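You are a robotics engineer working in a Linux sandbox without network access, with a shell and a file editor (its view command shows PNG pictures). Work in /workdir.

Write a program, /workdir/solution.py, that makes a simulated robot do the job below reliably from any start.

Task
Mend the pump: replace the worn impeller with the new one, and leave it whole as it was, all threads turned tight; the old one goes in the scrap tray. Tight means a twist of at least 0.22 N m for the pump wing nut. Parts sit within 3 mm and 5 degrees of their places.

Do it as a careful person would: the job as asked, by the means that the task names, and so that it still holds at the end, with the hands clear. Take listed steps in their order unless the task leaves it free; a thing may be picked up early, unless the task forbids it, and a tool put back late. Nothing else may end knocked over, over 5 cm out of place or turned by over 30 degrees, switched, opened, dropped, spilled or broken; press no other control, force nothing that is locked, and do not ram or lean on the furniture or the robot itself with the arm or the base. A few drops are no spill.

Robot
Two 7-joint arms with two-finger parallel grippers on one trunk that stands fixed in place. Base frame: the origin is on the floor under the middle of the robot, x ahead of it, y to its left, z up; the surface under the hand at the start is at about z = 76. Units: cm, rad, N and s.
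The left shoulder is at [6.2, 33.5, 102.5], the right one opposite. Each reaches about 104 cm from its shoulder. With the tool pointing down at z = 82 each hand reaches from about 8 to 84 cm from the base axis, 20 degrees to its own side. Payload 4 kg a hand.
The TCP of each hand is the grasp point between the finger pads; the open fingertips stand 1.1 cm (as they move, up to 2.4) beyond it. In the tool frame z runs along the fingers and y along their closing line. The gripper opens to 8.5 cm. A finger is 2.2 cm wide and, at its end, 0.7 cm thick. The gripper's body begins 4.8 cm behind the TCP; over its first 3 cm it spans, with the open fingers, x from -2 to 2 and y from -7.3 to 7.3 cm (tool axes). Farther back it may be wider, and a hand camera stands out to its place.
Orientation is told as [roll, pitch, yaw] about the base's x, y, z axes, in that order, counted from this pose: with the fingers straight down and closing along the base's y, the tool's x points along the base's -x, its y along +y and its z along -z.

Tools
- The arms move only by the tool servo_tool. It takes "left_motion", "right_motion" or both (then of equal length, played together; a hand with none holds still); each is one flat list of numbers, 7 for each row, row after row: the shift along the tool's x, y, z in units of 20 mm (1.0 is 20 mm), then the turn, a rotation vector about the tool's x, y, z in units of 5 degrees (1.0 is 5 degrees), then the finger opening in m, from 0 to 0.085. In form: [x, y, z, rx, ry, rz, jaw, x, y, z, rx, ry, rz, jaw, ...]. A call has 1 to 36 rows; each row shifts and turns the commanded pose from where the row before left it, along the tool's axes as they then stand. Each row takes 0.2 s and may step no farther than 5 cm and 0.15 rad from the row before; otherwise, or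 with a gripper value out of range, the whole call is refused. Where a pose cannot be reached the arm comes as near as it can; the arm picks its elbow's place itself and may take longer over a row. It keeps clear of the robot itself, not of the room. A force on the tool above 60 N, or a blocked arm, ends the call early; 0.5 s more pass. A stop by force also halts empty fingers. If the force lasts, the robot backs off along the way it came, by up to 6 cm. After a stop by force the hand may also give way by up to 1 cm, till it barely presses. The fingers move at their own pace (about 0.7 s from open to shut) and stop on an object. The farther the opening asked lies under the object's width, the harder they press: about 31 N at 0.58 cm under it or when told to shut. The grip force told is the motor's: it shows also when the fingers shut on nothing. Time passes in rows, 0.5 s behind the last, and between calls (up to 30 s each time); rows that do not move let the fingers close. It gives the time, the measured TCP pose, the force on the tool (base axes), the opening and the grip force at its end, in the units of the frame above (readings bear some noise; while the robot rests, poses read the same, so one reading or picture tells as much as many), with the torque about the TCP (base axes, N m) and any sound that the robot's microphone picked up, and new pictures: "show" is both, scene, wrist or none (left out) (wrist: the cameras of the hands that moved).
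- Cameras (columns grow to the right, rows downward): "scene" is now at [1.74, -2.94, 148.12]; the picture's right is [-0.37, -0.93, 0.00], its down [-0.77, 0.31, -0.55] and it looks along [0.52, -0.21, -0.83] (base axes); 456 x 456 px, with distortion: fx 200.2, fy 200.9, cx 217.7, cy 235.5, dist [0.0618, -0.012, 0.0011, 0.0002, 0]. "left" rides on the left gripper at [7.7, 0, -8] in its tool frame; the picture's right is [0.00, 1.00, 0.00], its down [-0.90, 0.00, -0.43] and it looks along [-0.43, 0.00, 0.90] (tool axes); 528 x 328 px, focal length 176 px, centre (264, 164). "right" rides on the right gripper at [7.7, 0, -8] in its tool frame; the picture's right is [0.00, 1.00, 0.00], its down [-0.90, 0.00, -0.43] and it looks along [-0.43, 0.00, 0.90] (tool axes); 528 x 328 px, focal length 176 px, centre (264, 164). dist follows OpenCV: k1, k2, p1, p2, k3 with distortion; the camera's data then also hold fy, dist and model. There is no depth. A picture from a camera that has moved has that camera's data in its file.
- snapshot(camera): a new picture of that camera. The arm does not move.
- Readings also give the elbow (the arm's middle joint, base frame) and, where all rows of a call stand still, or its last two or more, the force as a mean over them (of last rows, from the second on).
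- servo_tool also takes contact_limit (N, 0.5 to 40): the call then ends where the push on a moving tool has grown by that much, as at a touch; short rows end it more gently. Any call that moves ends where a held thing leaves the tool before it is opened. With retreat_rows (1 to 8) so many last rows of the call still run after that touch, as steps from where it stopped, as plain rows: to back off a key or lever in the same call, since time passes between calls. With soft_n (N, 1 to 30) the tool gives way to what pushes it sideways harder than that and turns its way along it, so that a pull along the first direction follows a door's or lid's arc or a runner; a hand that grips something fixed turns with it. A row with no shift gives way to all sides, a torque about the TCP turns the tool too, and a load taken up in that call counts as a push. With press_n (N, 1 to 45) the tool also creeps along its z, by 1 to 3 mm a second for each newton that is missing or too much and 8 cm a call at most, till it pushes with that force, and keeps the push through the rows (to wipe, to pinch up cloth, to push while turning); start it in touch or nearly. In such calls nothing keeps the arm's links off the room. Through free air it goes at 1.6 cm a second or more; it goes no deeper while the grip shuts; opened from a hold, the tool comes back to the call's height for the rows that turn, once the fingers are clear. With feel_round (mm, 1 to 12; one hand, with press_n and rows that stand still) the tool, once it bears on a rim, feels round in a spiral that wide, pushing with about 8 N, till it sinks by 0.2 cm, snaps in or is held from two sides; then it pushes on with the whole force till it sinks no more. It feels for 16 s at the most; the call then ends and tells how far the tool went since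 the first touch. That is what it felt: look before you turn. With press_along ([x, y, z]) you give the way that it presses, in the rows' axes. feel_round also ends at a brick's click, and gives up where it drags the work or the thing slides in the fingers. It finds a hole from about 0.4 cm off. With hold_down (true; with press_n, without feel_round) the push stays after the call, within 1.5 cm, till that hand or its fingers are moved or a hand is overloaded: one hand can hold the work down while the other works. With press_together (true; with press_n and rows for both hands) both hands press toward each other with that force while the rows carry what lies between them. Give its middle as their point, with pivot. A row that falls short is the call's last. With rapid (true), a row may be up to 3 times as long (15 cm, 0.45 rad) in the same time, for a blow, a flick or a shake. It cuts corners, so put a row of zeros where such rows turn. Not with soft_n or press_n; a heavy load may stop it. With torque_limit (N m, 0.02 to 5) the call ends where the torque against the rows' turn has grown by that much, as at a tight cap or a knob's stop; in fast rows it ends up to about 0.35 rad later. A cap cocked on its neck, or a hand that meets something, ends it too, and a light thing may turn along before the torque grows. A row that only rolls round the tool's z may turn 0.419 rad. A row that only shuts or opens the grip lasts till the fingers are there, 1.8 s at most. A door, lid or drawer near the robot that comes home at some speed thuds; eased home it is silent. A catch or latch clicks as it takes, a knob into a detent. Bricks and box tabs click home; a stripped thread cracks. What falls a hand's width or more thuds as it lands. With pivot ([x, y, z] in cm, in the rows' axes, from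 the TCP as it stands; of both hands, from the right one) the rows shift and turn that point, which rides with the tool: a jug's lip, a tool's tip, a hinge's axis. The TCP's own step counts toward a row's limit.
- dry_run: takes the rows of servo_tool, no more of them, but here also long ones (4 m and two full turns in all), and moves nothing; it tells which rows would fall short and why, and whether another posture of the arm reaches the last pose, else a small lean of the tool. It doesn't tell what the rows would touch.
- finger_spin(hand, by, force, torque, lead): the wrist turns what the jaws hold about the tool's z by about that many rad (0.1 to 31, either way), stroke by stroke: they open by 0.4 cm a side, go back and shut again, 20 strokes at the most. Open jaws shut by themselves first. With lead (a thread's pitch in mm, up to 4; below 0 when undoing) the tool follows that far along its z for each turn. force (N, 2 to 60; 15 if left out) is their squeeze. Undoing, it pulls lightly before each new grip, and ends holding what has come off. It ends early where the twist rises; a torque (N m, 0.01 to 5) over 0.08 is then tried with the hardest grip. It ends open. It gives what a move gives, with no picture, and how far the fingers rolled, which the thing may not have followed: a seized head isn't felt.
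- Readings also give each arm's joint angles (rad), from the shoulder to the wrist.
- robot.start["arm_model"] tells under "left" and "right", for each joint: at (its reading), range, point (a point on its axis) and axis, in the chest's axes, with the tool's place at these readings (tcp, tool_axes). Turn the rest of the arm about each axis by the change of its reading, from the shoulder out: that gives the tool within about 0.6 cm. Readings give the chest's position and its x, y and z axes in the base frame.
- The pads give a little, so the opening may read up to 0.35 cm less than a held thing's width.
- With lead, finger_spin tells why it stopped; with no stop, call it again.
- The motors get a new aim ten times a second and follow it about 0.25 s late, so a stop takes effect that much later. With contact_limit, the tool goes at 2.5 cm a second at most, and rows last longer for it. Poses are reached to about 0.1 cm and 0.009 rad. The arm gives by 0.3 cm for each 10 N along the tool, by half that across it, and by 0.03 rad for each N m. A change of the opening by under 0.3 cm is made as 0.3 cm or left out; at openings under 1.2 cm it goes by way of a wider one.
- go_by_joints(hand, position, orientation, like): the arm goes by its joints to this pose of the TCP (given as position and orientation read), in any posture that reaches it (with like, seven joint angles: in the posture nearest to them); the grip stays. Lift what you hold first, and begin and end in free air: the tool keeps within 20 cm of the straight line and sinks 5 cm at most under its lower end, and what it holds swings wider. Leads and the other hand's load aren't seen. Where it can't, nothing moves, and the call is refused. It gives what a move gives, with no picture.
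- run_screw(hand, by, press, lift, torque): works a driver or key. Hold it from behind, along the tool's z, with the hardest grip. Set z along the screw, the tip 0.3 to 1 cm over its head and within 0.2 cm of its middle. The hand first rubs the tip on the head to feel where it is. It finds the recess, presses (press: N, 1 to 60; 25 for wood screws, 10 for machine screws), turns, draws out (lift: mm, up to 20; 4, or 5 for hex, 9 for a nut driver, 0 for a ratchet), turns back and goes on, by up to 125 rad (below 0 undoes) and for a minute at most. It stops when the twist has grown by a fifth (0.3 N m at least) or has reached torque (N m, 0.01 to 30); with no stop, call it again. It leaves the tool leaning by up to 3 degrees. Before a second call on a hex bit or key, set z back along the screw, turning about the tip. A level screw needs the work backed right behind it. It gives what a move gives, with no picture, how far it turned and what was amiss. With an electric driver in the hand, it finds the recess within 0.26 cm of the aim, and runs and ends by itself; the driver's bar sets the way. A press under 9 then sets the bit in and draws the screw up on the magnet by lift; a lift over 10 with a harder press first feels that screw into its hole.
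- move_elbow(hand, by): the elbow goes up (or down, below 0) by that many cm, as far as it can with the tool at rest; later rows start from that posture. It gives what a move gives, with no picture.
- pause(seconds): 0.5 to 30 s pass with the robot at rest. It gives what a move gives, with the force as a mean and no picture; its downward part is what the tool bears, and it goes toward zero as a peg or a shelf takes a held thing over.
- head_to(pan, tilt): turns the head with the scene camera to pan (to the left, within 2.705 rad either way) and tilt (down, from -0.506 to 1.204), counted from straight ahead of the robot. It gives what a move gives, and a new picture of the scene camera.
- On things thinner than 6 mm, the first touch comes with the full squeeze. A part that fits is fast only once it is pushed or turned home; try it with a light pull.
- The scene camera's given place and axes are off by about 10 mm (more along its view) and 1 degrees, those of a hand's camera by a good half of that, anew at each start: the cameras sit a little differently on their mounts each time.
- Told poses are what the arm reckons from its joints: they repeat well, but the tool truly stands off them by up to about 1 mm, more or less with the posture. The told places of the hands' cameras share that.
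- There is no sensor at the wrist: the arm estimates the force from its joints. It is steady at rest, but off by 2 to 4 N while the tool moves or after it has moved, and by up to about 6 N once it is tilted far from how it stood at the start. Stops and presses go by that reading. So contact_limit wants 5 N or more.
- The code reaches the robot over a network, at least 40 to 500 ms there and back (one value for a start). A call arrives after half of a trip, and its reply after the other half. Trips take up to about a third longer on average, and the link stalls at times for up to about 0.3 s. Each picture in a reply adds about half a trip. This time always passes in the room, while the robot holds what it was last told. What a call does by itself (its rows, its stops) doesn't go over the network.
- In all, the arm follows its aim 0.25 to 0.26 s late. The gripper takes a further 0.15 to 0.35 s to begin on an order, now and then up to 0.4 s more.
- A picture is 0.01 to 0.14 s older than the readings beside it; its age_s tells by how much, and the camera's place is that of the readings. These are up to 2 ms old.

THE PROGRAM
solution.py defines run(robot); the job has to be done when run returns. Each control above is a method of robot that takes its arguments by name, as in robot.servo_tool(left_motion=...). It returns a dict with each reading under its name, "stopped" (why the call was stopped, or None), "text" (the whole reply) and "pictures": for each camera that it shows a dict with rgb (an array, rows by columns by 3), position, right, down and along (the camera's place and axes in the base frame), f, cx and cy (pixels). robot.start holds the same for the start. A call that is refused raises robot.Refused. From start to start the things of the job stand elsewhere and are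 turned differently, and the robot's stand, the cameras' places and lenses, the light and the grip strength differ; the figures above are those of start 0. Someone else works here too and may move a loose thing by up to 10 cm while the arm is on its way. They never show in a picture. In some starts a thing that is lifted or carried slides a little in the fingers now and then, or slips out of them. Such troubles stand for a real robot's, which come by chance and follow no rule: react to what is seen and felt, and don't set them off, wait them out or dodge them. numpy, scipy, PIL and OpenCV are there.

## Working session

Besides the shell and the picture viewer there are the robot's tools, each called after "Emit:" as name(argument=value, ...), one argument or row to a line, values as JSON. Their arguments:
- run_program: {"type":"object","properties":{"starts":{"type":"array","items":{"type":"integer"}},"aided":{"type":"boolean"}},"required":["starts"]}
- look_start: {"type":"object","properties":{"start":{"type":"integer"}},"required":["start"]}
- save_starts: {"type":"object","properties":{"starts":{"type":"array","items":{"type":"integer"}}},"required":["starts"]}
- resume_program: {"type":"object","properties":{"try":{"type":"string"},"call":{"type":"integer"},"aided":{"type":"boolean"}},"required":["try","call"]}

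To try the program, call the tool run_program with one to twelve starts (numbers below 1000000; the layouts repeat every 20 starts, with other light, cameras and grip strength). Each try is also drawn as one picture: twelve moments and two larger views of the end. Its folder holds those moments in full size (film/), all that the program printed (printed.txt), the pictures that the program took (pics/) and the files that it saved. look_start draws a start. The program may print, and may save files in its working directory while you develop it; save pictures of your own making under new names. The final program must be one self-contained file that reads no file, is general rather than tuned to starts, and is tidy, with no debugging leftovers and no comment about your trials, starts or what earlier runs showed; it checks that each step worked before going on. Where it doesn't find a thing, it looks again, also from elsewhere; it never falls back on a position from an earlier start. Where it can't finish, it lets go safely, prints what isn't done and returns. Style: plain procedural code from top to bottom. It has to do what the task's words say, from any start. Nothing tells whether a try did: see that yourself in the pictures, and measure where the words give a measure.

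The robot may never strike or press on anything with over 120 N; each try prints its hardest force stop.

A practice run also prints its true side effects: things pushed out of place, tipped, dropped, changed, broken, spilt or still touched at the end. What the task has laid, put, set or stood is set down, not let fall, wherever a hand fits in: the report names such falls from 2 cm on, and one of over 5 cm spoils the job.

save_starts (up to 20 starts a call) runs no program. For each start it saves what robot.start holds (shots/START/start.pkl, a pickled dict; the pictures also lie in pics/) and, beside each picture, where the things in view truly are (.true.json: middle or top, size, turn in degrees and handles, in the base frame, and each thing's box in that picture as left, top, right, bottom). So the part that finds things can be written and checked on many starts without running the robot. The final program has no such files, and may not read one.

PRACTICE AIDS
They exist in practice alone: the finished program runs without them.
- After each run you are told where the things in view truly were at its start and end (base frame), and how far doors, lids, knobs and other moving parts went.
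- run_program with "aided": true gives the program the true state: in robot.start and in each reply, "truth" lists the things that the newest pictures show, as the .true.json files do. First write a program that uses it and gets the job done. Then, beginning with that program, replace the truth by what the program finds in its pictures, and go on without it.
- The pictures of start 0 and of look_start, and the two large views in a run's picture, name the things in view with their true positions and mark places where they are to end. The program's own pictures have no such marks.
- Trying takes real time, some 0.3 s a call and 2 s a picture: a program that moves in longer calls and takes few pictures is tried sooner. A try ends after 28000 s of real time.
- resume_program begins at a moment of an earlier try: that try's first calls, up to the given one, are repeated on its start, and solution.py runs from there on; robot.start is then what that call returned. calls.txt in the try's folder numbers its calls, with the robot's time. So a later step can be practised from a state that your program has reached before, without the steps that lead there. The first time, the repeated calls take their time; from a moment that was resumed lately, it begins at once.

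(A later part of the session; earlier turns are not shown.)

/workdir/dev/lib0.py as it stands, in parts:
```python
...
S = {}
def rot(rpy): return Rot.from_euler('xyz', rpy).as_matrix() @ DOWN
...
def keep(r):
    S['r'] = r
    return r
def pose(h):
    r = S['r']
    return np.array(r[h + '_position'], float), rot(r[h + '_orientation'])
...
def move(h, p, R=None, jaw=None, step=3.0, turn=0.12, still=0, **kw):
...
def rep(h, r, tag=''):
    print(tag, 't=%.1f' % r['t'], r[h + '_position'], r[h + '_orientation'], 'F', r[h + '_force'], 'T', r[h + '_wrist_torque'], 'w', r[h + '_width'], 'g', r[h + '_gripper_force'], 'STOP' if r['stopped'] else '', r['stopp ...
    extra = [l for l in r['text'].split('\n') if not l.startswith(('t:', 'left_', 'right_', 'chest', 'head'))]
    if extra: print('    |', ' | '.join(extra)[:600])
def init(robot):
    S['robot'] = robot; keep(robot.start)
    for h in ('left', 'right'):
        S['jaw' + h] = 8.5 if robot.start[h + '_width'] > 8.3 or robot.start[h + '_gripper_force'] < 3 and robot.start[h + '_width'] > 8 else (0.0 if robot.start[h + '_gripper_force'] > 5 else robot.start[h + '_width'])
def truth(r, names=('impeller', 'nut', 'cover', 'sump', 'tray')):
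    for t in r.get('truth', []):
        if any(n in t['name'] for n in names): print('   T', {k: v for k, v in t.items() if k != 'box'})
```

View /workdir/dev/a.png

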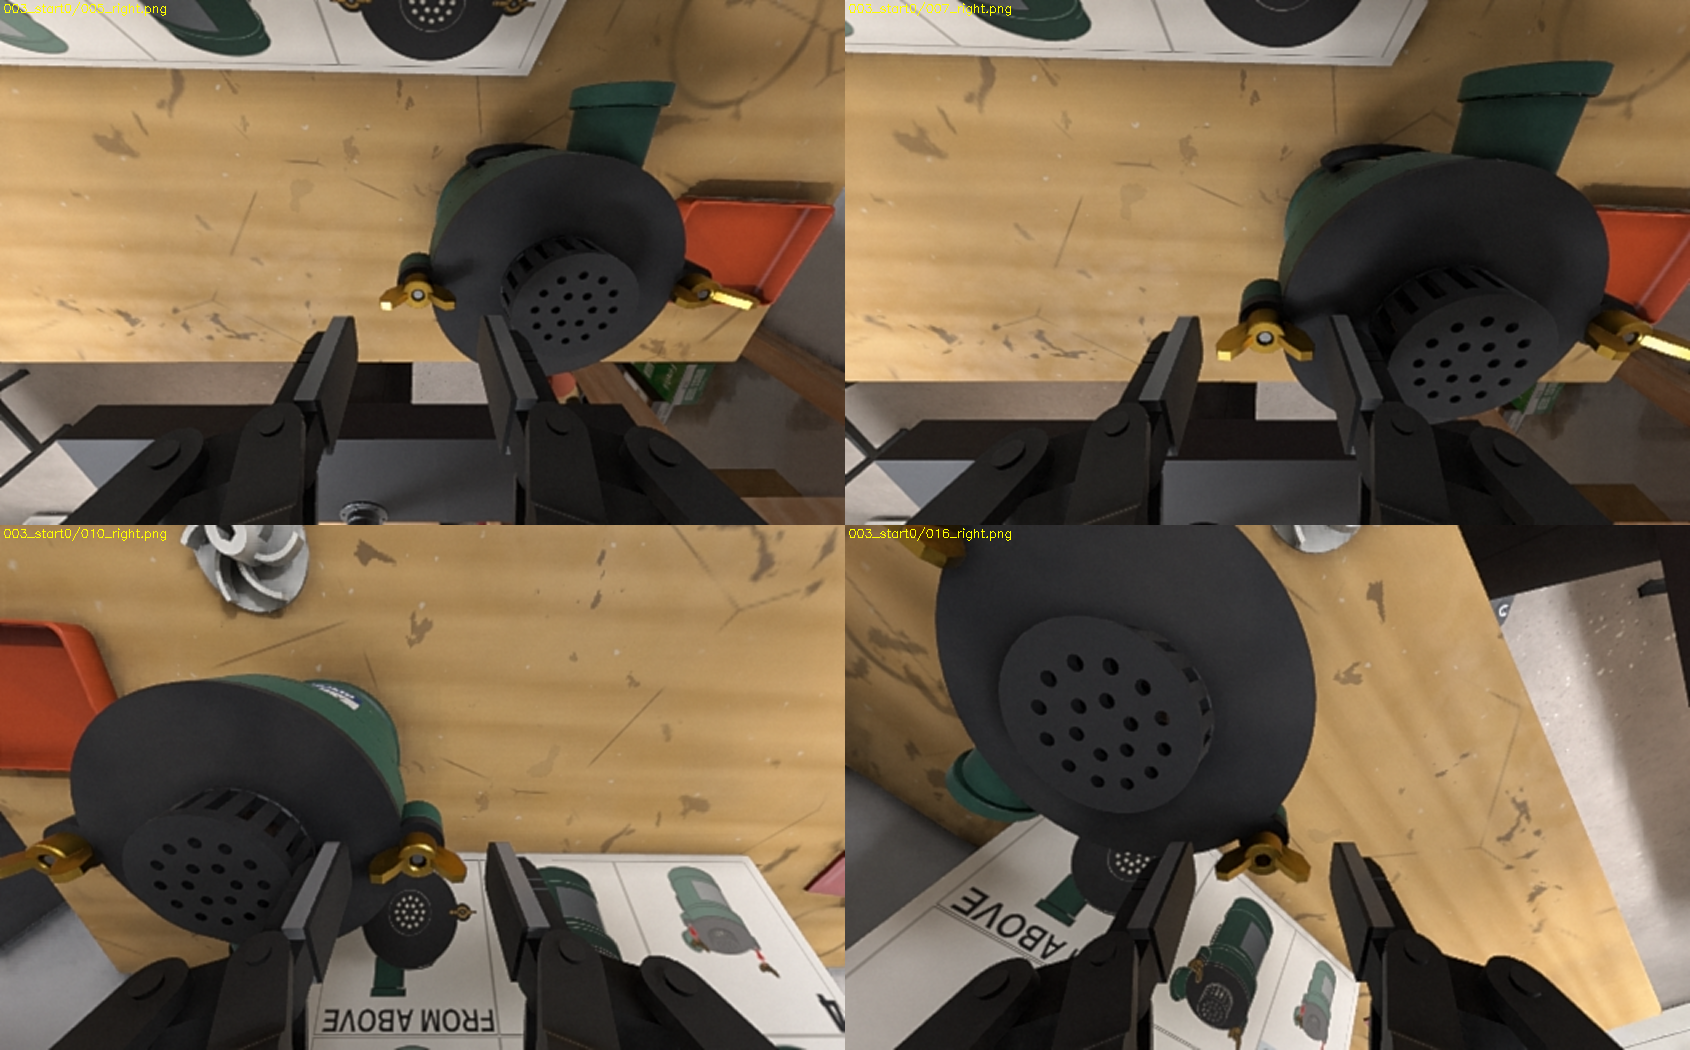

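```bash
cd /workdir; cat > dev/e3.py <<'E'
def servo(h, rows, **kw):
    r = keep(S['robot'].servo_tool(**{h + '_motion': [float(v) for row in rows for v in row]}, **kw))
    return r
def roll(ang, dz, jaw, n=8):
    return [[0, 0, dz / n / 2, 0, 0, ang / n / np.radians(5), jaw / 100]] * n
def still(jaw, n=1): return [[0] * 6 + [jaw / 100]] * n
def run(robot):
    init(robot)
    h = 'right'
    move('left', [45, 15, 105], rot([0, 0, 0]))
    r = move('right', [53, -10.7, 100], rot([0, 0, 0]), jaw=4.4)
    r = servo(h, roll(np.pi, 0, 4.4)); rep(h, r, 'roll')
    r = servo(h, roll(-np.pi, 0, 4.4)); rep(h, r, 'roll')
    r = servo(h, roll(np.pi, 0, 4.4)); rep(h, r, 'roll')
    for i in range(3):
        r = servo(h, still(4.4)); rep(h, r, 'still')
    for i in range(3):
        r = servo(h, [[0.025, 0, 0, 0, 0, 0, 0.044]]); rep(h, r, 'x+.05')
    r = move('right', [53, -10.7, 92.8], rot([0, 0, -3.1416]), step=2, still=1)
    for k in range(18):
        r = servo(h, still(2.5)); rep(h, r, 'shut')
        r = servo(h, roll(-np.pi, -0.05, 2.5)); rep(h, r, 'undo')
        if k >= 9:
            r = servo(h, [[0, 0, -0.1, 0, 0, 0, .025]] + still(2.5, 2), show='wrist'); rep(h, r, 'pull'); truth(r, ['nut'])
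            z = [t['centre'][2] for t in r['truth'] if 'nut' in t['name'] and t['centre'][1] > -15][0]
            if z > 90.9 + 0.05 * (k + 1) + 0.12: break
            r = servo(h, [[0, 0, 0.1, 0, 0, 0, .025]]);
        r = servo(h, still(4.4) + roll(np.pi, 0, 4.4)); rep(h, r, 'back')
E
cat dev/lib0.py dev/e3.py > solution.py
```

```text
(no output)
```

Emit:
run_program(
  starts=[0],
  aided=true,
)

```text
start 0: the program ran to its end; ended at 156 s after 57 calls; force stops 0; side effects: wj pu nut1 is still touched; picture: runs/004_start0/film.png
truly, at the start (base frame, cm): new impeller middle [39.8, -21.4, 77.4], turned -78.0 degrees; strainer cover middle [53.0, -17.5, 90.8], turned -90.0 degrees; pump wing nut middle [53.0, -10.7, 90.9], turned -90.0 degrees; pump wing nut middle [53.0, -24.3, 90.9], turned -90.0 degrees; scrap tray top [49.2, -40.5, 76.4], turned 88.0 degrees; plant label middle [74.2, 12.0, 122.8], turned -87.0 degrees; labels drawer middle [75.6, 9.2, 123.9], slid to 0.0 (shut 0.0, open 11.2); pump leaflet middle [73.9, 1.8, 89.3], turned -91.0 degrees; seed tin middle [73.3, 21.0, 123.4], turned -87.0 degrees; zinnia drawer middle [75.6, 9.2, 130.1], slid to 0.0 (shut 0.0, open 11.2); sunflower drawer middle [75.6, 19.7, 123.9], slid to 0.0 (shut 0.0, open 11.2); spare sump pump middle [54.3, -17.5, 83.4], turned -90.0 degrees; dill drawer middle [75.6, 9.2, 136.3], slid to -0.0 (shut 0.0, open 11.2); seed tin middle [73.3, 21.0, 135.8], turned -91.0 degrees; can press ram middle [78.8, -25.0, 121.1], slid to -0.0 (shut 0.0, open 13.0); basil drawer middle [75.6, 19.7, 136.3], slid to -0.0 (shut 0.0, open 11.2)
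truly, at the end (base frame, cm): new impeller middle [39.8, -21.4, 77.4], turned -78.0 degrees; strainer cover middle [53.0, -17.5, 90.8], turned -90.0 degrees; pump wing nut middle [53.1, -10.7, 91.7], turned 91.0 degrees; pump wing nut middle [53.0, -24.3, 90.9], turned -90.0 degrees; worn impeller middle [53.0, -17.5, 88.7], turned -90.0 degrees; scrap tray top [49.2, -40.5, 76.4], turned 88.0 degrees; spare sump pump middle [54.3, -17.5, 83.4], turned -90.0 degrees; pump leaflet middle [73.9, 1.8, 89.3], turned -91.0 degrees; plant label middle [74.2, 12.0, 122.8], turned -87.0 degrees; plant label middle [74.2, 9.0, 122.8], turned -92.0 degrees; scrap tray middle [49.2, -40.5, 77.1], turned 88.0 degrees; sunflower drawer middle [75.6, 19.7, 123.9], slid to 0.0 (shut 0.0, open 11.2); labels drawer middle [75.6, 9.2, 123.9], slid to 0.0 (shut 0.0, open 11.2); seed tin middle [73.3, 10.5, 129.6], turned -90.0 degrees; marigold drawer middle [75.6, 30.2, 123.9], slid to 0.0 (shut 0.0, open 11.2); aster drawer middle [75.6, 19.7, 130.1], slid to -0.0 (shut 0.0, open 11.2)
truly, parts that move: labels drawer slides from 0 (shut) to 112 (open) mm: 0 at the start, 0 to 0 on the way, 0 at the end; zinnia drawer slides from 0 (shut) to 112 (open) mm: 0 at the start, 0 to 0 on the way, 0 at the end; sunflower drawer slides from 0 (shut) to 112 (open) mm: 0 at the start, 0 to 0 on the way, 0 at the end; dill drawer slides from 0 (shut) to 112 (open) mm: -0 at the start, -0 to -0 on the way, -0 at the end; can press ram slides from 0 (shut) to 130 (open) mm: -0 at the start, -0 to -0 on the way, -0 at the end; basil drawer slides from 0 (shut) to 112 (open) mm: -0 at the start, -0 to -0 on the way, -0 at the end; marigold drawer slides from 0 (shut) to 112 (open) mm: 0 at the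 start, 0 to 0 on the way, 0 at the end; aster drawer slides from 0 (shut) to 112 (open) mm: -0 at the start, -0 to -0 on the way, -0 at the end
.7 [52.99, -10.7, 93.62] [-0.002, 0.002, 0.002] F [-1.5, 0.7, -3.8] T [0.12, 0.11, -0.19] w 3.47 g 25.0  
    | right joints allow a turn about the tool's z of: [5.236, -1.222]
   T {'name': 'pump wing nut', 'centre': [53.0, -10.7, 91.4], 'size': [3.5, 1.3, 1.8], 'yaw': 90.0, 'tilt': 0, 'foot_top_z': [90.5, 92.3]}
   T {'name': 'pump wing nut', 'centre': [53.0, -24.3, 90.9], 'size': [3.5, 1.3, 1.8], 'yaw': -90.0, 'tilt': 0, 'foot_top_z': [90.0, 91.8]}
back t=137.0 [53.04, -10.68, 93.62] [0.002, 0.001, 3.136] F [0.5, 0.0, -1.0] T [-0.04, 0.04, -0.22] w 4.44 g 0.1  
    | right joints allow a turn about the tool's z of: [2.094, -4.363]
shut t=138.4 [53.03, -10.71, 93.69] [0.003, 0.002, 3.14] F [0.5, -0.5, -0.2] T [-0.02, 0.07, -0.13] w 3.47 g 24.4  
    | right joints allow a turn about the tool's z of: [2.094, -4.363]
undo t=142.2 [53.0, -10.71, 93.74] [-0.001, 0.0, 0.0] F [-1.7, 0.4, 2.1] T [0.06, -0.29, -0.15] w 3.47 g 24.7  
    | right joints allow a turn about the tool's z of: [5.236, -1.222]
pull t=143.6 [53.0, -10.71, 93.74] [-0.003, 0.0, 0.002] F [-1.1, 0.9, -3.5] T [-0.02, -0.33, -0.1] w 3.47 g 25.1  
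    | right joints allow a turn about the tool's z of: [5.236, -1.222]
   T {'name': 'pump wing nut', 'centre': [53.0, -10.7, 91.5], 'size': [3.5, 1.3, 1.8], 'yaw': -89.0, 'tilt': 0, 'foot_top_z': [90.6, 92.4]}
   T {'name': 'pump wing nut', 'centre': [53.0, -24.3, 90.9], 'size': [3.5, 1.3, 1.8], 'yaw': -90.0, 'tilt': 0, 'foot_top_z': [90.0, 91.8]}
back t=149.2 [53.03, -10.73, 93.7] [0.005, 0.0, 3.136] F [0.4, 1.1, 1.1] T [-0.12, -0.01, -0.09] w 4.44 g 0.0  
    | right joints allow a turn about the tool's z of: [2.094, -4.363]
shut t=150.6 [53.05, -10.7, 93.78] [0.005, 0.002, 3.138] F [0.8, 1.6, 1.1] T [-0.11, 0.04, -0.03] w 3.47 g 23.8  
    | right joints allow a turn about the tool's z of: [2.094, -4.363]
undo t=154.3 [53.0, -10.71, 93.79] [-0.002, -0.002, 0.0] F [1.3, 2.4, -1.2] T [-0.3, 0.21, -0.16] w 3.47 g 25.0  
    | right joints allow a turn about the tool's z of: [5.236, -1.222]
pull t=155.8 [53.02, -10.69, 93.99] [-0.002, -0.002, -0.004] F [2.0, 2.0, -1.2] T [-0.23, 0.24, -0.16] w 3.47 g 24.3  
    | right joints allow a turn about the tool's z of: [5.236, -1.222]
   T {'name': 'pump wing nut', 'centre': [53.1, -10.7, 91.7], 'size': [3.5, 1.3, 1.8], 'yaw': 91.0, 'tilt': 0, 'foot_top_z': [90.8, 92.6]}
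   T {'name': 'pump wing nut', 'centre': [53.0, -24.3, 90.9], 'size': [3.5, 1.3, 1.8], 'yaw': -90.0, 'tilt': 0, 'foot_top_z': [90.0, 91.8]}
```

```bash
cd /workdir; R=$(ls -d runs/* | tail -1); echo $R; grep -v "joints allow" $R/printed.txt | grep -v "24.3, 90.9" | cut -c1-170
```

```text
runs/004_start0
move->[ 45  15 105] t=1.9 [45.01, 15.06, 105.06] [-0.004, -0.003, 0.0] F [0.4, 1.1, 1.2] T [-0.28, -0.02, -0.1] w 8.51 g 0.1  
move->[ 53.  -10.7 100. ] t=5.2 [52.94, -10.67, 99.98] [0.0, 0.003, 0.0] F [1.4, 0.4, 2.1] T [-0.07, 0.14, -0.14] w 4.44 g 0.0  
roll t=9.1 [52.97, -10.75, 99.94] [0.0, -0.003, 3.142] F [2.2, 0.9, 1.2] T [-0.18, 0.49, -0.25] w 4.44 g 0.0  
roll t=12.8 [52.99, -10.77, 99.99] [0.002, 0.0, 0.004] F [0.9, 0.9, -0.1] T [-0.29, 0.21, -0.21] w 4.44 g 0.0  
roll t=16.7 [53.0, -10.71, 100.03] [0.0, -0.002, -3.14] F [0.7, -0.3, -0.1] T [-0.08, 0.12, -0.09] w 4.44 g 0.0  
still t=17.7 [53.0, -10.69, 100.02] [-0.002, -0.002, -3.14] F [0.6, -0.1, 0.0] T [-0.1, 0.15, -0.09] w 4.44 g 0.1  
still t=18.7 [53.0, -10.69, 100.02] [-0.002, -0.002, -3.14] F [0.7, 0.0, 0.0] T [-0.09, 0.15, -0.1] w 4.44 g 0.0  
still t=19.7 [53.0, -10.69, 100.03] [-0.002, -0.002, -3.14] F [0.6, 0.0, 0.0] T [-0.09, 0.13, -0.07] w 4.44 g 0.1  
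x+.05 t=20.7 [53.0, -10.69, 100.03] [-0.002, -0.002, -3.14] F [0.7, -0.1, 0.0] T [-0.07, 0.18, -0.08] w 4.44 g 0.1  
x+.05 t=21.7 [53.09, -10.74, 100.03] [-0.002, -0.002, -3.14] F [0.7, 0.2, -0.6] T [-0.13, 0.08, -0.15] w 4.44 g 0.0  
x+.05 t=22.7 [53.08, -10.74, 100.02] [-0.002, -0.002, -3.14] F [0.7, 0.2, -0.6] T [-0.12, 0.11, -0.15] w 4.44 g 0.1  
move->[ 53.  -10.7  92.8] t=24.5 [53.06, -10.7, 92.74] [0.004, 0.004, -3.141] F [-0.9, 2.1, -1.1] T [-0.41, -0.07, -0.09] w 4.44 g 0.2  
shut t=25.9 [53.06, -10.7, 92.78] [0.004, 0.004, -3.141] F [-1.2, 1.6, 0.2] T [-0.5, -0.05, -0.14] w 3.47 g 25.0  
undo t=29.7 [52.93, -10.73, 92.84] [0.0, -0.004, 0.004] F [-3.1, 3.2, -1.1] T [-0.2, -0.18, -0.19] w 3.47 g 24.7  
back t=34.0 [53.02, -10.68, 92.84] [0.005, 0.0, 3.142] F [0.3, 1.6, -1.1] T [-0.32, 0.08, -0.21] w 4.44 g 0.2  
shut t=35.5 [53.06, -10.69, 92.86] [0.004, 0.002, 3.142] F [0.6, 3.0, -0.8] T [-0.37, 0.13, -0.14] w 3.47 g 25.1  
undo t=39.2 [52.96, -10.7, 92.92] [0.0, -0.002, 0.005] F [-1.7, 2.2, -0.6] T [-0.2, 0.03, -0.2] w 3.47 g 24.6  
back t=43.5 [53.05, -10.7, 92.97] [0.002, 0.001, 3.135] F [1.1, 1.6, -0.1] T [-0.22, 0.18, -0.18] w 4.44 g 0.1  
shut t=45.7 [53.03, -10.71, 92.9] [0.0, 0.002, 3.138] F [1.1, 1.2, 0.3] T [-0.21, 0.27, -0.11] w 3.47 g 30.7  
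undo t=49.6 [52.97, -10.7, 92.96] [0.0, -0.002, 0.004] F [-1.5, 0.7, -0.2] T [0.19, 0.2, -0.14] w 3.47 g 30.6  
back t=53.9 [53.08, -10.76, 93.01] [0.005, -0.002, 3.138] F [0.7, 1.4, 1.3] T [-0.24, 0.05, -0.18] w 4.44 g 0.0  
shut t=55.3 [53.08, -10.71, 93.06] [0.003, 0.0, -3.141] F [1.1, 2.6, 1.3] T [-0.28, 0.07, -0.18] w 3.47 g 25.4  
undo t=59.1 [52.91, -10.71, 93.08] [-0.002, 0.0, 0.004] F [-3.2, 1.8, 0.1] T [0.01, -0.05, -0.36] w 3.47 g 24.8  
back t=63.2 [52.99, -10.66, 93.07] [0.005, -0.001, 3.136] F [1.1, 1.5, 0.2] T [-0.18, 0.0, -0.05] w 4.44 g 0.0  
shut t=64.8 [53.01, -10.69, 93.09] [0.007, -0.001, 3.14] F [1.1, 0.9, 0.6] T [-0.24, 0.03, -0.11] w 3.47 g 24.2  
undo t=68.6 [53.01, -10.67, 93.12] [0.0, 0.0, 0.004] F [-0.5, 0.5, -0.8] T [0.06, -0.06, -0.33] w 3.47 g 30.9  
back t=72.9 [53.01, -10.63, 93.11] [0.007, 0.003, 3.136] F [0.3, -0.3, 0.5] T [0.02, -0.08, -0.15] w 4.44 g 0.1  
shut t=74.4 [53.04, -10.68, 93.19] [0.007, 0.003, 3.14] F [0.3, -0.3, 0.6] T [-0.05, 0.0, -0.15] w 3.47 g 24.9  
undo t=78.1 [52.96, -10.7, 93.25] [0.0, 0.0, 0.004] F [-2.2, 3.1, -0.2] T [-0.31, 0.04, -0.28] w 3.47 g 25.3  
back t=82.5 [53.04, -10.73, 93.26] [0.004, 0.0, 3.138] F [1.2, 1.5, 1.3] T [-0.32, 0.09, -0.2] w 4.44 g 0.0  
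shut t=84.1 [53.07, -10.71, 93.3] [0.002, 0.002, -3.142] F [1.3, 2.3, 1.6] T [-0.2, 0.09, -0.16] w 3.47 g 24.2  
undo t=87.8 [52.95, -10.71, 93.35] [-0.002, 0.0, 0.0] F [-0.9, 2.5, -0.7] T [-0.07, 0.36, -0.18] w 3.47 g 25.0  
back t=92.2 [53.02, -10.67, 93.29] [0.007, 0.003, 3.142] F [1.7, 1.8, 0.4] T [-0.26, 0.22, -0.26] w 4.44 g 0.1  
shut t=94.4 [53.01, -10.69, 93.33] [0.007, 0.003, 3.14] F [1.7, 1.8, 0.5] T [-0.37, 0.28, -0.25] w 3.47 g 30.8  
undo t=98.1 [53.01, -10.7, 93.41] [-0.002, -0.005, 0.002] F [0.1, 0.5, -0.4] T [-0.06, 0.0, -0.15] w 3.47 g 30.6  
back t=102.5 [53.06, -10.69, 93.43] [0.007, 0.005, 3.136] F [0.6, 0.9, -0.5] T [-0.17, 0.06, -0.2] w 4.44 g 0.0  
shut t=104.1 [53.05, -10.68, 93.43] [0.007, 0.006, 3.14] F [0.8, 1.3, -0.3] T [-0.16, 0.13, -0.23] w 3.47 g 24.8  
undo t=107.8 [52.97, -10.71, 93.46] [0.0, -0.002, 0.002] F [-1.9, 2.3, -1.1] T [-0.14, 0.22, -0.26] w 3.47 g 24.8  
back t=112.3 [53.03, -10.76, 93.44] [0.007, 0.003, 3.136] F [0.9, -0.9, -0.3] T [-0.09, 0.14, -0.26] w 4.44 g 0.0  
shut t=113.9 [53.03, -10.7, 93.5] [0.005, 0.003, 3.14] F [1.1, 1.1, 0.0] T [-0.12, 0.11, -0.17] w 3.47 g 24.5  
undo t=117.7 [53.0, -10.72, 93.54] [0.0, 0.0, 0.0] F [-2.2, 1.8, -0.4] T [-0.1, 0.05, -0.26] w 3.47 g 25.3  
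pull t=119.6 [53.01, -10.72, 93.54] [0.002, 0.0, -0.002] F [-1.5, 2.3, -5.3] T [-0.13, 0.03, -0.25] w 3.47 g 30.5  
   T {'name': 'pump wing nut', 'centre': [53.0, -10.7, 91.4], 'size': [3.5, 1.3, 1.8], 'yaw': -90.0, 'tilt': 0, 'foot_top_z': [90.5, 92.3]}
back t=125.1 [53.08, -10.78, 93.51] [0.004, 0.003, 3.135] F [1.3, 0.1, -0.5] T [-0.18, 0.22, -0.16] w 4.44 g 0.1  
shut t=126.5 [53.03, -10.71, 93.57] [0.002, 0.003, 3.14] F [1.8, 1.9, 0.0] T [-0.11, 0.28, -0.12] w 3.47 g 24.9  
undo t=130.3 [52.98, -10.71, 93.62] [-0.002, 0.002, 0.002] F [-1.7, 0.1, 0.0] T [0.15, 0.12, -0.22] w 3.47 g 25.2  
pull t=131.7 [52.99, -10.7, 93.62] [-0.002, 0.002, 0.002] F [-1.5, 0.7, -3.8] T [0.12, 0.11, -0.19] w 3.47 g 25.0  
   T {'name': 'pump wing nut', 'centre': [53.0, -10.7, 91.4], 'size': [3.5, 1.3, 1.8], 'yaw': 90.0, 'tilt': 0, 'foot_top_z': [90.5, 92.3]}
back t=137.0 [53.04, -10.68, 93.62] [0.002, 0.001, 3.136] F [0.5, 0.0, -1.0] T [-0.04, 0.04, -0.22] w 4.44 g 0.1  
shut t=138.4 [53.03, -10.71, 93.69] [0.003, 0.002, 3.14] F [0.5, -0.5, -0.2] T [-0.02, 0.07, -0.13] w 3.47 g 24.4  
undo t=142.2 [53.0, -10.71, 93.74] [-0.001, 0.0, 0.0] F [-1.7, 0.4, 2.1] T [0.06, -0.29, -0.15] w 3.47 g 24.7  
pull t=143.6 [53.0, -10.71, 93.74] [-0.003, 0.0, 0.002] F [-1.1, 0.9, -3.5] T [-0.02, -0.33, -0.1] w 3.47 g 25.1  
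   T {'name': 'pump wing nut', 'centre': [53.0, -10.7, 91.5], 'size': [3.5, 1.3, 1.8], 'yaw': -89.0, 'tilt': 0, 'foot_top_z': [90.6, 92.4]}
back t=149.2 [53.03, -10.73, 93.7] [0.005, 0.0, 3.136] F [0.4, 1.1, 1.1] T [-0.12, -0.01, -0.09] w 4.44 g 0.0  
shut t=150.6 [53.05, -10.7, 93.78] [0.005, 0.002, 3.138] F [0.8, 1.6, 1.1] T [-0.11, 0.04, -0.03] w 3.47 g 23.8  
undo t=154.3 [53.0, -10.71, 93.79] [-0.002, -0.002, 0.0] F [1.3, 2.4, -1.2] T [-0.3, 0.21, -0.16] w 3.47 g 25.0  
pull t=155.8 [53.02, -10.69, 93.99] [-0.002, -0.002, -0.004] F [2.0, 2.0, -1.2] T [-0.23, 0.24, -0.16] w 3.47 g 24.3  
   T {'name': 'pump wing nut', 'centre': [53.1, -10.7, 91.7], 'size': [3.5, 1.3, 1.8], 'yaw': 91.0, 'tilt': 0, 'foot_top_z': [90.8, 92.6]}
```

```bash
cd /workdir; cat >> dev/lib0.py <<'E'
def servo(h, rows, **kw):
    r = keep(S['robot'].servo_tool(**{h + '_motion': [float(v) for row in rows for v in row]}, **kw))
    return r
def roll(ang, dz, jaw, n=8):
    return [[0, 0, dz / n / 2, 0, 0, ang / n / np.radians(5), jaw / 100]] * n
def still(jaw, n=1): return [[0] * 6 + [jaw / 100]] * n
def grip(h, jaw, **kw):
    S['jaw' + h] = jaw
    r = servo(h, still(jaw), **kw); rep(h, r, 'grip %.1f' % jaw); return r
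def Y(a): return rot([0, 0, a])
E
sed -i "s/('t:', 'left_', 'right_', 'chest', 'head')/('t:', 'left_', 'right_', 'chest', 'head', 'left joints', 'right joints')/" dev/lib0.py
cat > dev/e4.py <<'E'
def run(robot):
    init(robot)
    h = 'right'
    S['jawright'] = 2.5
    r = move(h, [53, -10.7, 96], Y(0), show='wrist'); truth(r, ['nut'])
    for i in range(8):
        r = servo(h, [[0.01, 0, 0, 0, 0, 0, 0.025]]); rep(h, r, 'x-.02')
    move(h, [53, 0, 96]); move(h, [53, 0, 80], show='wrist')
    r = move(h, [53, 0, 78], step=0.2, contact_limit=6, show='wrist'); truth(r, ['nut'])
    for i in range(2):
        r = servo(h, still(2.5, 2)); rep(h, r, 'still')
    r = grip(h, 4.6, show='wrist'); truth(r, ['nut'])
    r = move(h, [53, 0, 82], show='wrist'); truth(r, ['nut'])
    move(h, [53, 0, 97]); move(h, [53, -24.3, 97], jaw=4.4)
    r = servo(h, roll(np.pi, 0, 4.4))
    r = move(h, [53, -24.3, 92.7], Y(np.pi), step=2, still=1)
    for k in range(13):
        r = servo(h, still(2.5) + roll(-np.pi, -0.05, 2.5)); rep(h, r, 'undo')
        if k < 12:
            r = servo(h, still(4.4) + roll(np.pi, 0, 4.4)); rep(h, r, 'back')
    S['jawright'] = 2.5
    p, R = pose(h)
    r = move(h, p + [0, 0, 0.4], step=0.2, show='wrist'); truth(r, ['nut'])
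    r = move(h, p + [0, 0, 4], step=1, show='wrist'); truth(r, ['nut'])
    move(h, [58, 0, 97], Y(0)); move(h, [58, 0, 80])
    r = move(h, [58, 0, 78], step=0.2, contact_limit=6); 
    r = grip(h, 4.6, show='wrist'); truth(r, ['nut'])
    move(h, [58, 0, 98]); 
    r = move(h, [53, -17.5, 98], jaw=6.5, show='wrist')
    r = move(h, [53, -17.5, 92.6], show='wrist')
    r = grip(h, 4.0, show='wrist')
    r = move(h, [53, -17.5, 93.2], step=0.2, show='wrist'); truth(r, ['cover'])
    r = move(h, [53, -17.5, 97], step=1, show='wrist'); truth(r, ['cover'])
    move(h, [43, 5, 97]); move(h, [43, 5, 80.5]); 
    r = move(h, [43, 5, 78], step=0.2, contact_limit=6); 
    r = grip(h, 6.5, show='wrist'); truth(r, ['cover'])
    r = move(h, [43, 5, 86], show='wrist');
    move(h, [43, 5, 98]);
    r = move(h, [60, -17.5, 94], jaw=4, show='wrist'); truth(r, ['imp'])
    r = move(h, [53, -17.5, 94], show='wrist'); truth(r, ['imp'])
E
cat dev/lib0.py dev/e4.py > solution.py
```

```text
(no output)
```

Emit:
resume_program(
  try="004_start0",
  call=57,
  aided=true,
)

```text
start 0: the program ran to its end; ended at 349 s after 71 calls; force stops 0; side effects: wj pu pump tipped; wj pu pump was pushed out of place; picture: runs/005_start0/film.png
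truly, at the start (base frame, cm): new impeller middle [39.8, -21.4, 77.4], turned -78.0 degrees; strainer cover middle [53.0, -17.5, 90.8], turned -90.0 degrees; pump wing nut middle [53.0, -10.7, 90.9], turned -90.0 degrees; pump wing nut middle [53.0, -24.3, 90.9], turned -90.0 degrees; scrap tray top [49.2, -40.5, 76.4], turned 88.0 degrees; plant label middle [74.2, 12.0, 122.8], turned -87.0 degrees; labels drawer middle [75.6, 9.2, 123.9], slid to 0.0 (shut 0.0, open 11.2); pump leaflet middle [73.9, 1.8, 89.3], turned -91.0 degrees; seed tin middle [73.3, 21.0, 123.4], turned -87.0 degrees; zinnia drawer middle [75.6, 9.2, 130.1], slid to 0.0 (shut 0.0, open 11.2); sunflower drawer middle [75.6, 19.7, 123.9], slid to 0.0 (shut 0.0, open 11.2); spare sump pump middle [54.3, -17.5, 83.4], turned -90.0 degrees; dill drawer middle [75.6, 9.2, 136.3], slid to -0.0 (shut 0.0, open 11.2); seed tin middle [73.3, 21.0, 135.8], turned -91.0 degrees; can press ram middle [78.8, -25.0, 121.1], slid to -0.0 (shut 0.0, open 13.0); basil drawer middle [75.6, 19.7, 136.3], slid to -0.0 (shut 0.0, open 11.2)
truly, at the end (base frame, cm): new impeller middle [39.8, -21.4, 77.4], turned -78.0 degrees; strainer cover middle [47.4, -39.8, 84.6], turned -35.0 degrees; pump wing nut middle [53.6, -7.8, 76.9], turned -94.0 degrees; pump wing nut middle [50.4, -42.0, 78.9], turned -35.0 degrees; scrap tray top [50.2, -42.4, 76.4], turned 90.0 degrees; spare sump pump middle [50.1, -32.8, 83.4], turned -35.0 degrees; pump leaflet middle [73.9, 1.8, 89.3], turned -91.0 degrees; scrap tray middle [50.2, -42.4, 77.1], turned 90.0 degrees; plant label middle [74.2, 12.0, 122.8], turned -87.0 degrees; plant label middle [74.2, 9.0, 122.8], turned -92.0 degrees; sunflower drawer middle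 [75.6, 19.7, 123.9], slid to 0.0 (shut 0.0, open 11.2); labels drawer middle [75.6, 9.2, 123.9], slid to 0.0 (shut 0.0, open 11.2); seed tin middle [73.3, 10.5, 129.6], turned -90.0 degrees; can press ram middle [78.8, -25.0, 121.1], slid to -0.0 (shut 0.0, open 13.0); marigold drawer middle [75.6, 30.2, 123.9], slid to 0.0 (shut 0.0, open 11.2); aster drawer middle [75.6, 19.7, 130.1], slid to -0.0 (shut 0.0, open 11.2)
truly, parts that move: labels drawer slides from 0 (shut) to 112 (open) mm: 0 at the start, 0 to 0 on the way, 0 at the end; zinnia drawer slides from 0 (shut) to 112 (open) mm: 0 at the start, 0 to 0 on the way, 0 at the end; sunflower drawer slides from 0 (shut) to 112 (open) mm: 0 at the start, 0 to 0 on the way, 0 at the end; dill drawer slides from 0 (shut) to 112 (open) mm: -0 at the start, -0 to -0 on the way, -0 at the end; can press ram slides from 0 (shut) to 130 (open) mm: -0 at the start, -0 to -0 on the way, -0 at the end; basil drawer slides from 0 (shut) to 112 (open) mm: -0 at the start, -0 to -0 on the way, -0 at the end; marigold drawer slides from 0 (shut) to 112 (open) mm: 0 at the start, 0 to 0 on the way, 0 at the end; aster drawer slides from 0 (shut) to 112 (open) mm: -0 at the start, -0 to -0 on the way, -0 at the end
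4.6, 94.5]}
move->[ 53.  -17.5  97. ] t=331.8 [53.04, -17.53, 96.97] [0.035, -0.018, -0.037] F [0.3, 0.8, 0.1] T [-0.07, 0.18, -0.19] w 4.05 g 0.2  
   T {'name': 'strainer cover', 'centre': [47.4, -39.8, 84.6], 'size': [15.8, 12.4, 2.6], 'yaw': -35.0, 'tilt': 76, 'foot_top_z': [74.6, 94.5]}
move->[43  5 97] t=334.1 [46.4, -2.59, 97.04] [0.035, -0.018, -0.037] F [1.2, 1.4, 1.4] T [-0.06, 0.11, -0.08] w 4.05 g 0.0  
    | right hand out of reach, approached as far as the arm can: row 7 (row 7: joint 1 at its end (1 is at the shoulder); short by 2.9 cm and 0.0 rad)
move->[43.   5.  80.5] t=335.1 [46.27, -2.34, 96.23] [0.04, -0.017, -0.042] F [1.1, 1.4, 1.3] T [-0.18, -0.06, -0.08] w 4.05 g 0.1  
    | right hand out of reach, approached as far as the arm can: row 1 (row 1: joint 1 at its end (1 is at the shoulder); short by 1.8 cm and 0.0 rad)
move->[43  5 78] t=340.5 [46.34, -1.84, 94.47] [0.058, -0.023, -0.056] F [1.1, 0.2, 0.6] T [0.0, 0.25, -0.18] w 4.05 g 0.0  
    | right hand out of reach, approached as far as the arm can: row 6 (row 6: joint 1 at its end (1 is at the shoulder); short by 0.4 cm and 0.0 rad)
grip 6.5 t=341.9 [46.35, -1.85, 94.48] [0.058, -0.023, -0.056] F [1.1, 0.2, 0.7] T [0.0, 0.23, -0.18] w 6.55 g 0.0  
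   T {'name': 'strainer cover', 'centre': [47.4, -39.8, 84.6], 'size': [15.8, 12.4, 2.6], 'yaw': -35.0, 'tilt': 76, 'foot_top_z': [74.6, 94.5]}
move->[43  5 86] t=343.1 [46.35, -1.68, 94.25] [0.065, -0.026, -0.064] F [1.2, 0.8, -0.2] T [-0.13, 0.13, -0.07] w 6.55 g 0.0  
    | right hand out of reach, approached as far as the arm can: row 1 (row 1: joint 1 at its end (1 is at the shoulder); short by 2.6 cm and 0.0 rad)
move->[43  5 98] t=344.3 [46.4, -1.59, 94.23] [0.065, -0.026, -0.064] F [1.4, 0.6, 0.0] T [-0.14, 0.17, -0.12] w 6.55 g 0.0  
    | right hand out of reach, approached as far as the arm can: row 1 (row 1: joint 1 at its end (1 is at the shoulder); short by 2.7 cm and 0.0 rad)
move->[ 60.  -17.5  94. ] t=346.5 [59.96, -17.56, 94.1] [0.068, -0.023, -0.064] F [1.3, 0.9, -0.3] T [-0.15, 0.32, -0.07] w 4.05 g 0.1  
   T {'name': 'new impeller', 'centre': [39.8, -21.4, 77.4], 'size': [7.2, 7.2, 2.8], 'yaw': -78.0, 'tilt': 0, 'foot_top_z': [76.0, 78.8]}
move->[ 53.  -17.5  94. ] t=348.2 [52.92, -17.53, 93.95] [0.065, -0.028, -0.065] F [1.5, 2.5, -0.9] T [-0.32, 0.22, -0.09] w 4.05 g 0.1  
   T {'name': 'new impeller', 'centre': [39.8, -21.4, 77.4], 'size': [7.2, 7.2, 2.8], 'yaw': -78.0, 'tilt': 0, 'foot_top_z': [76.0, 78.8]}
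```

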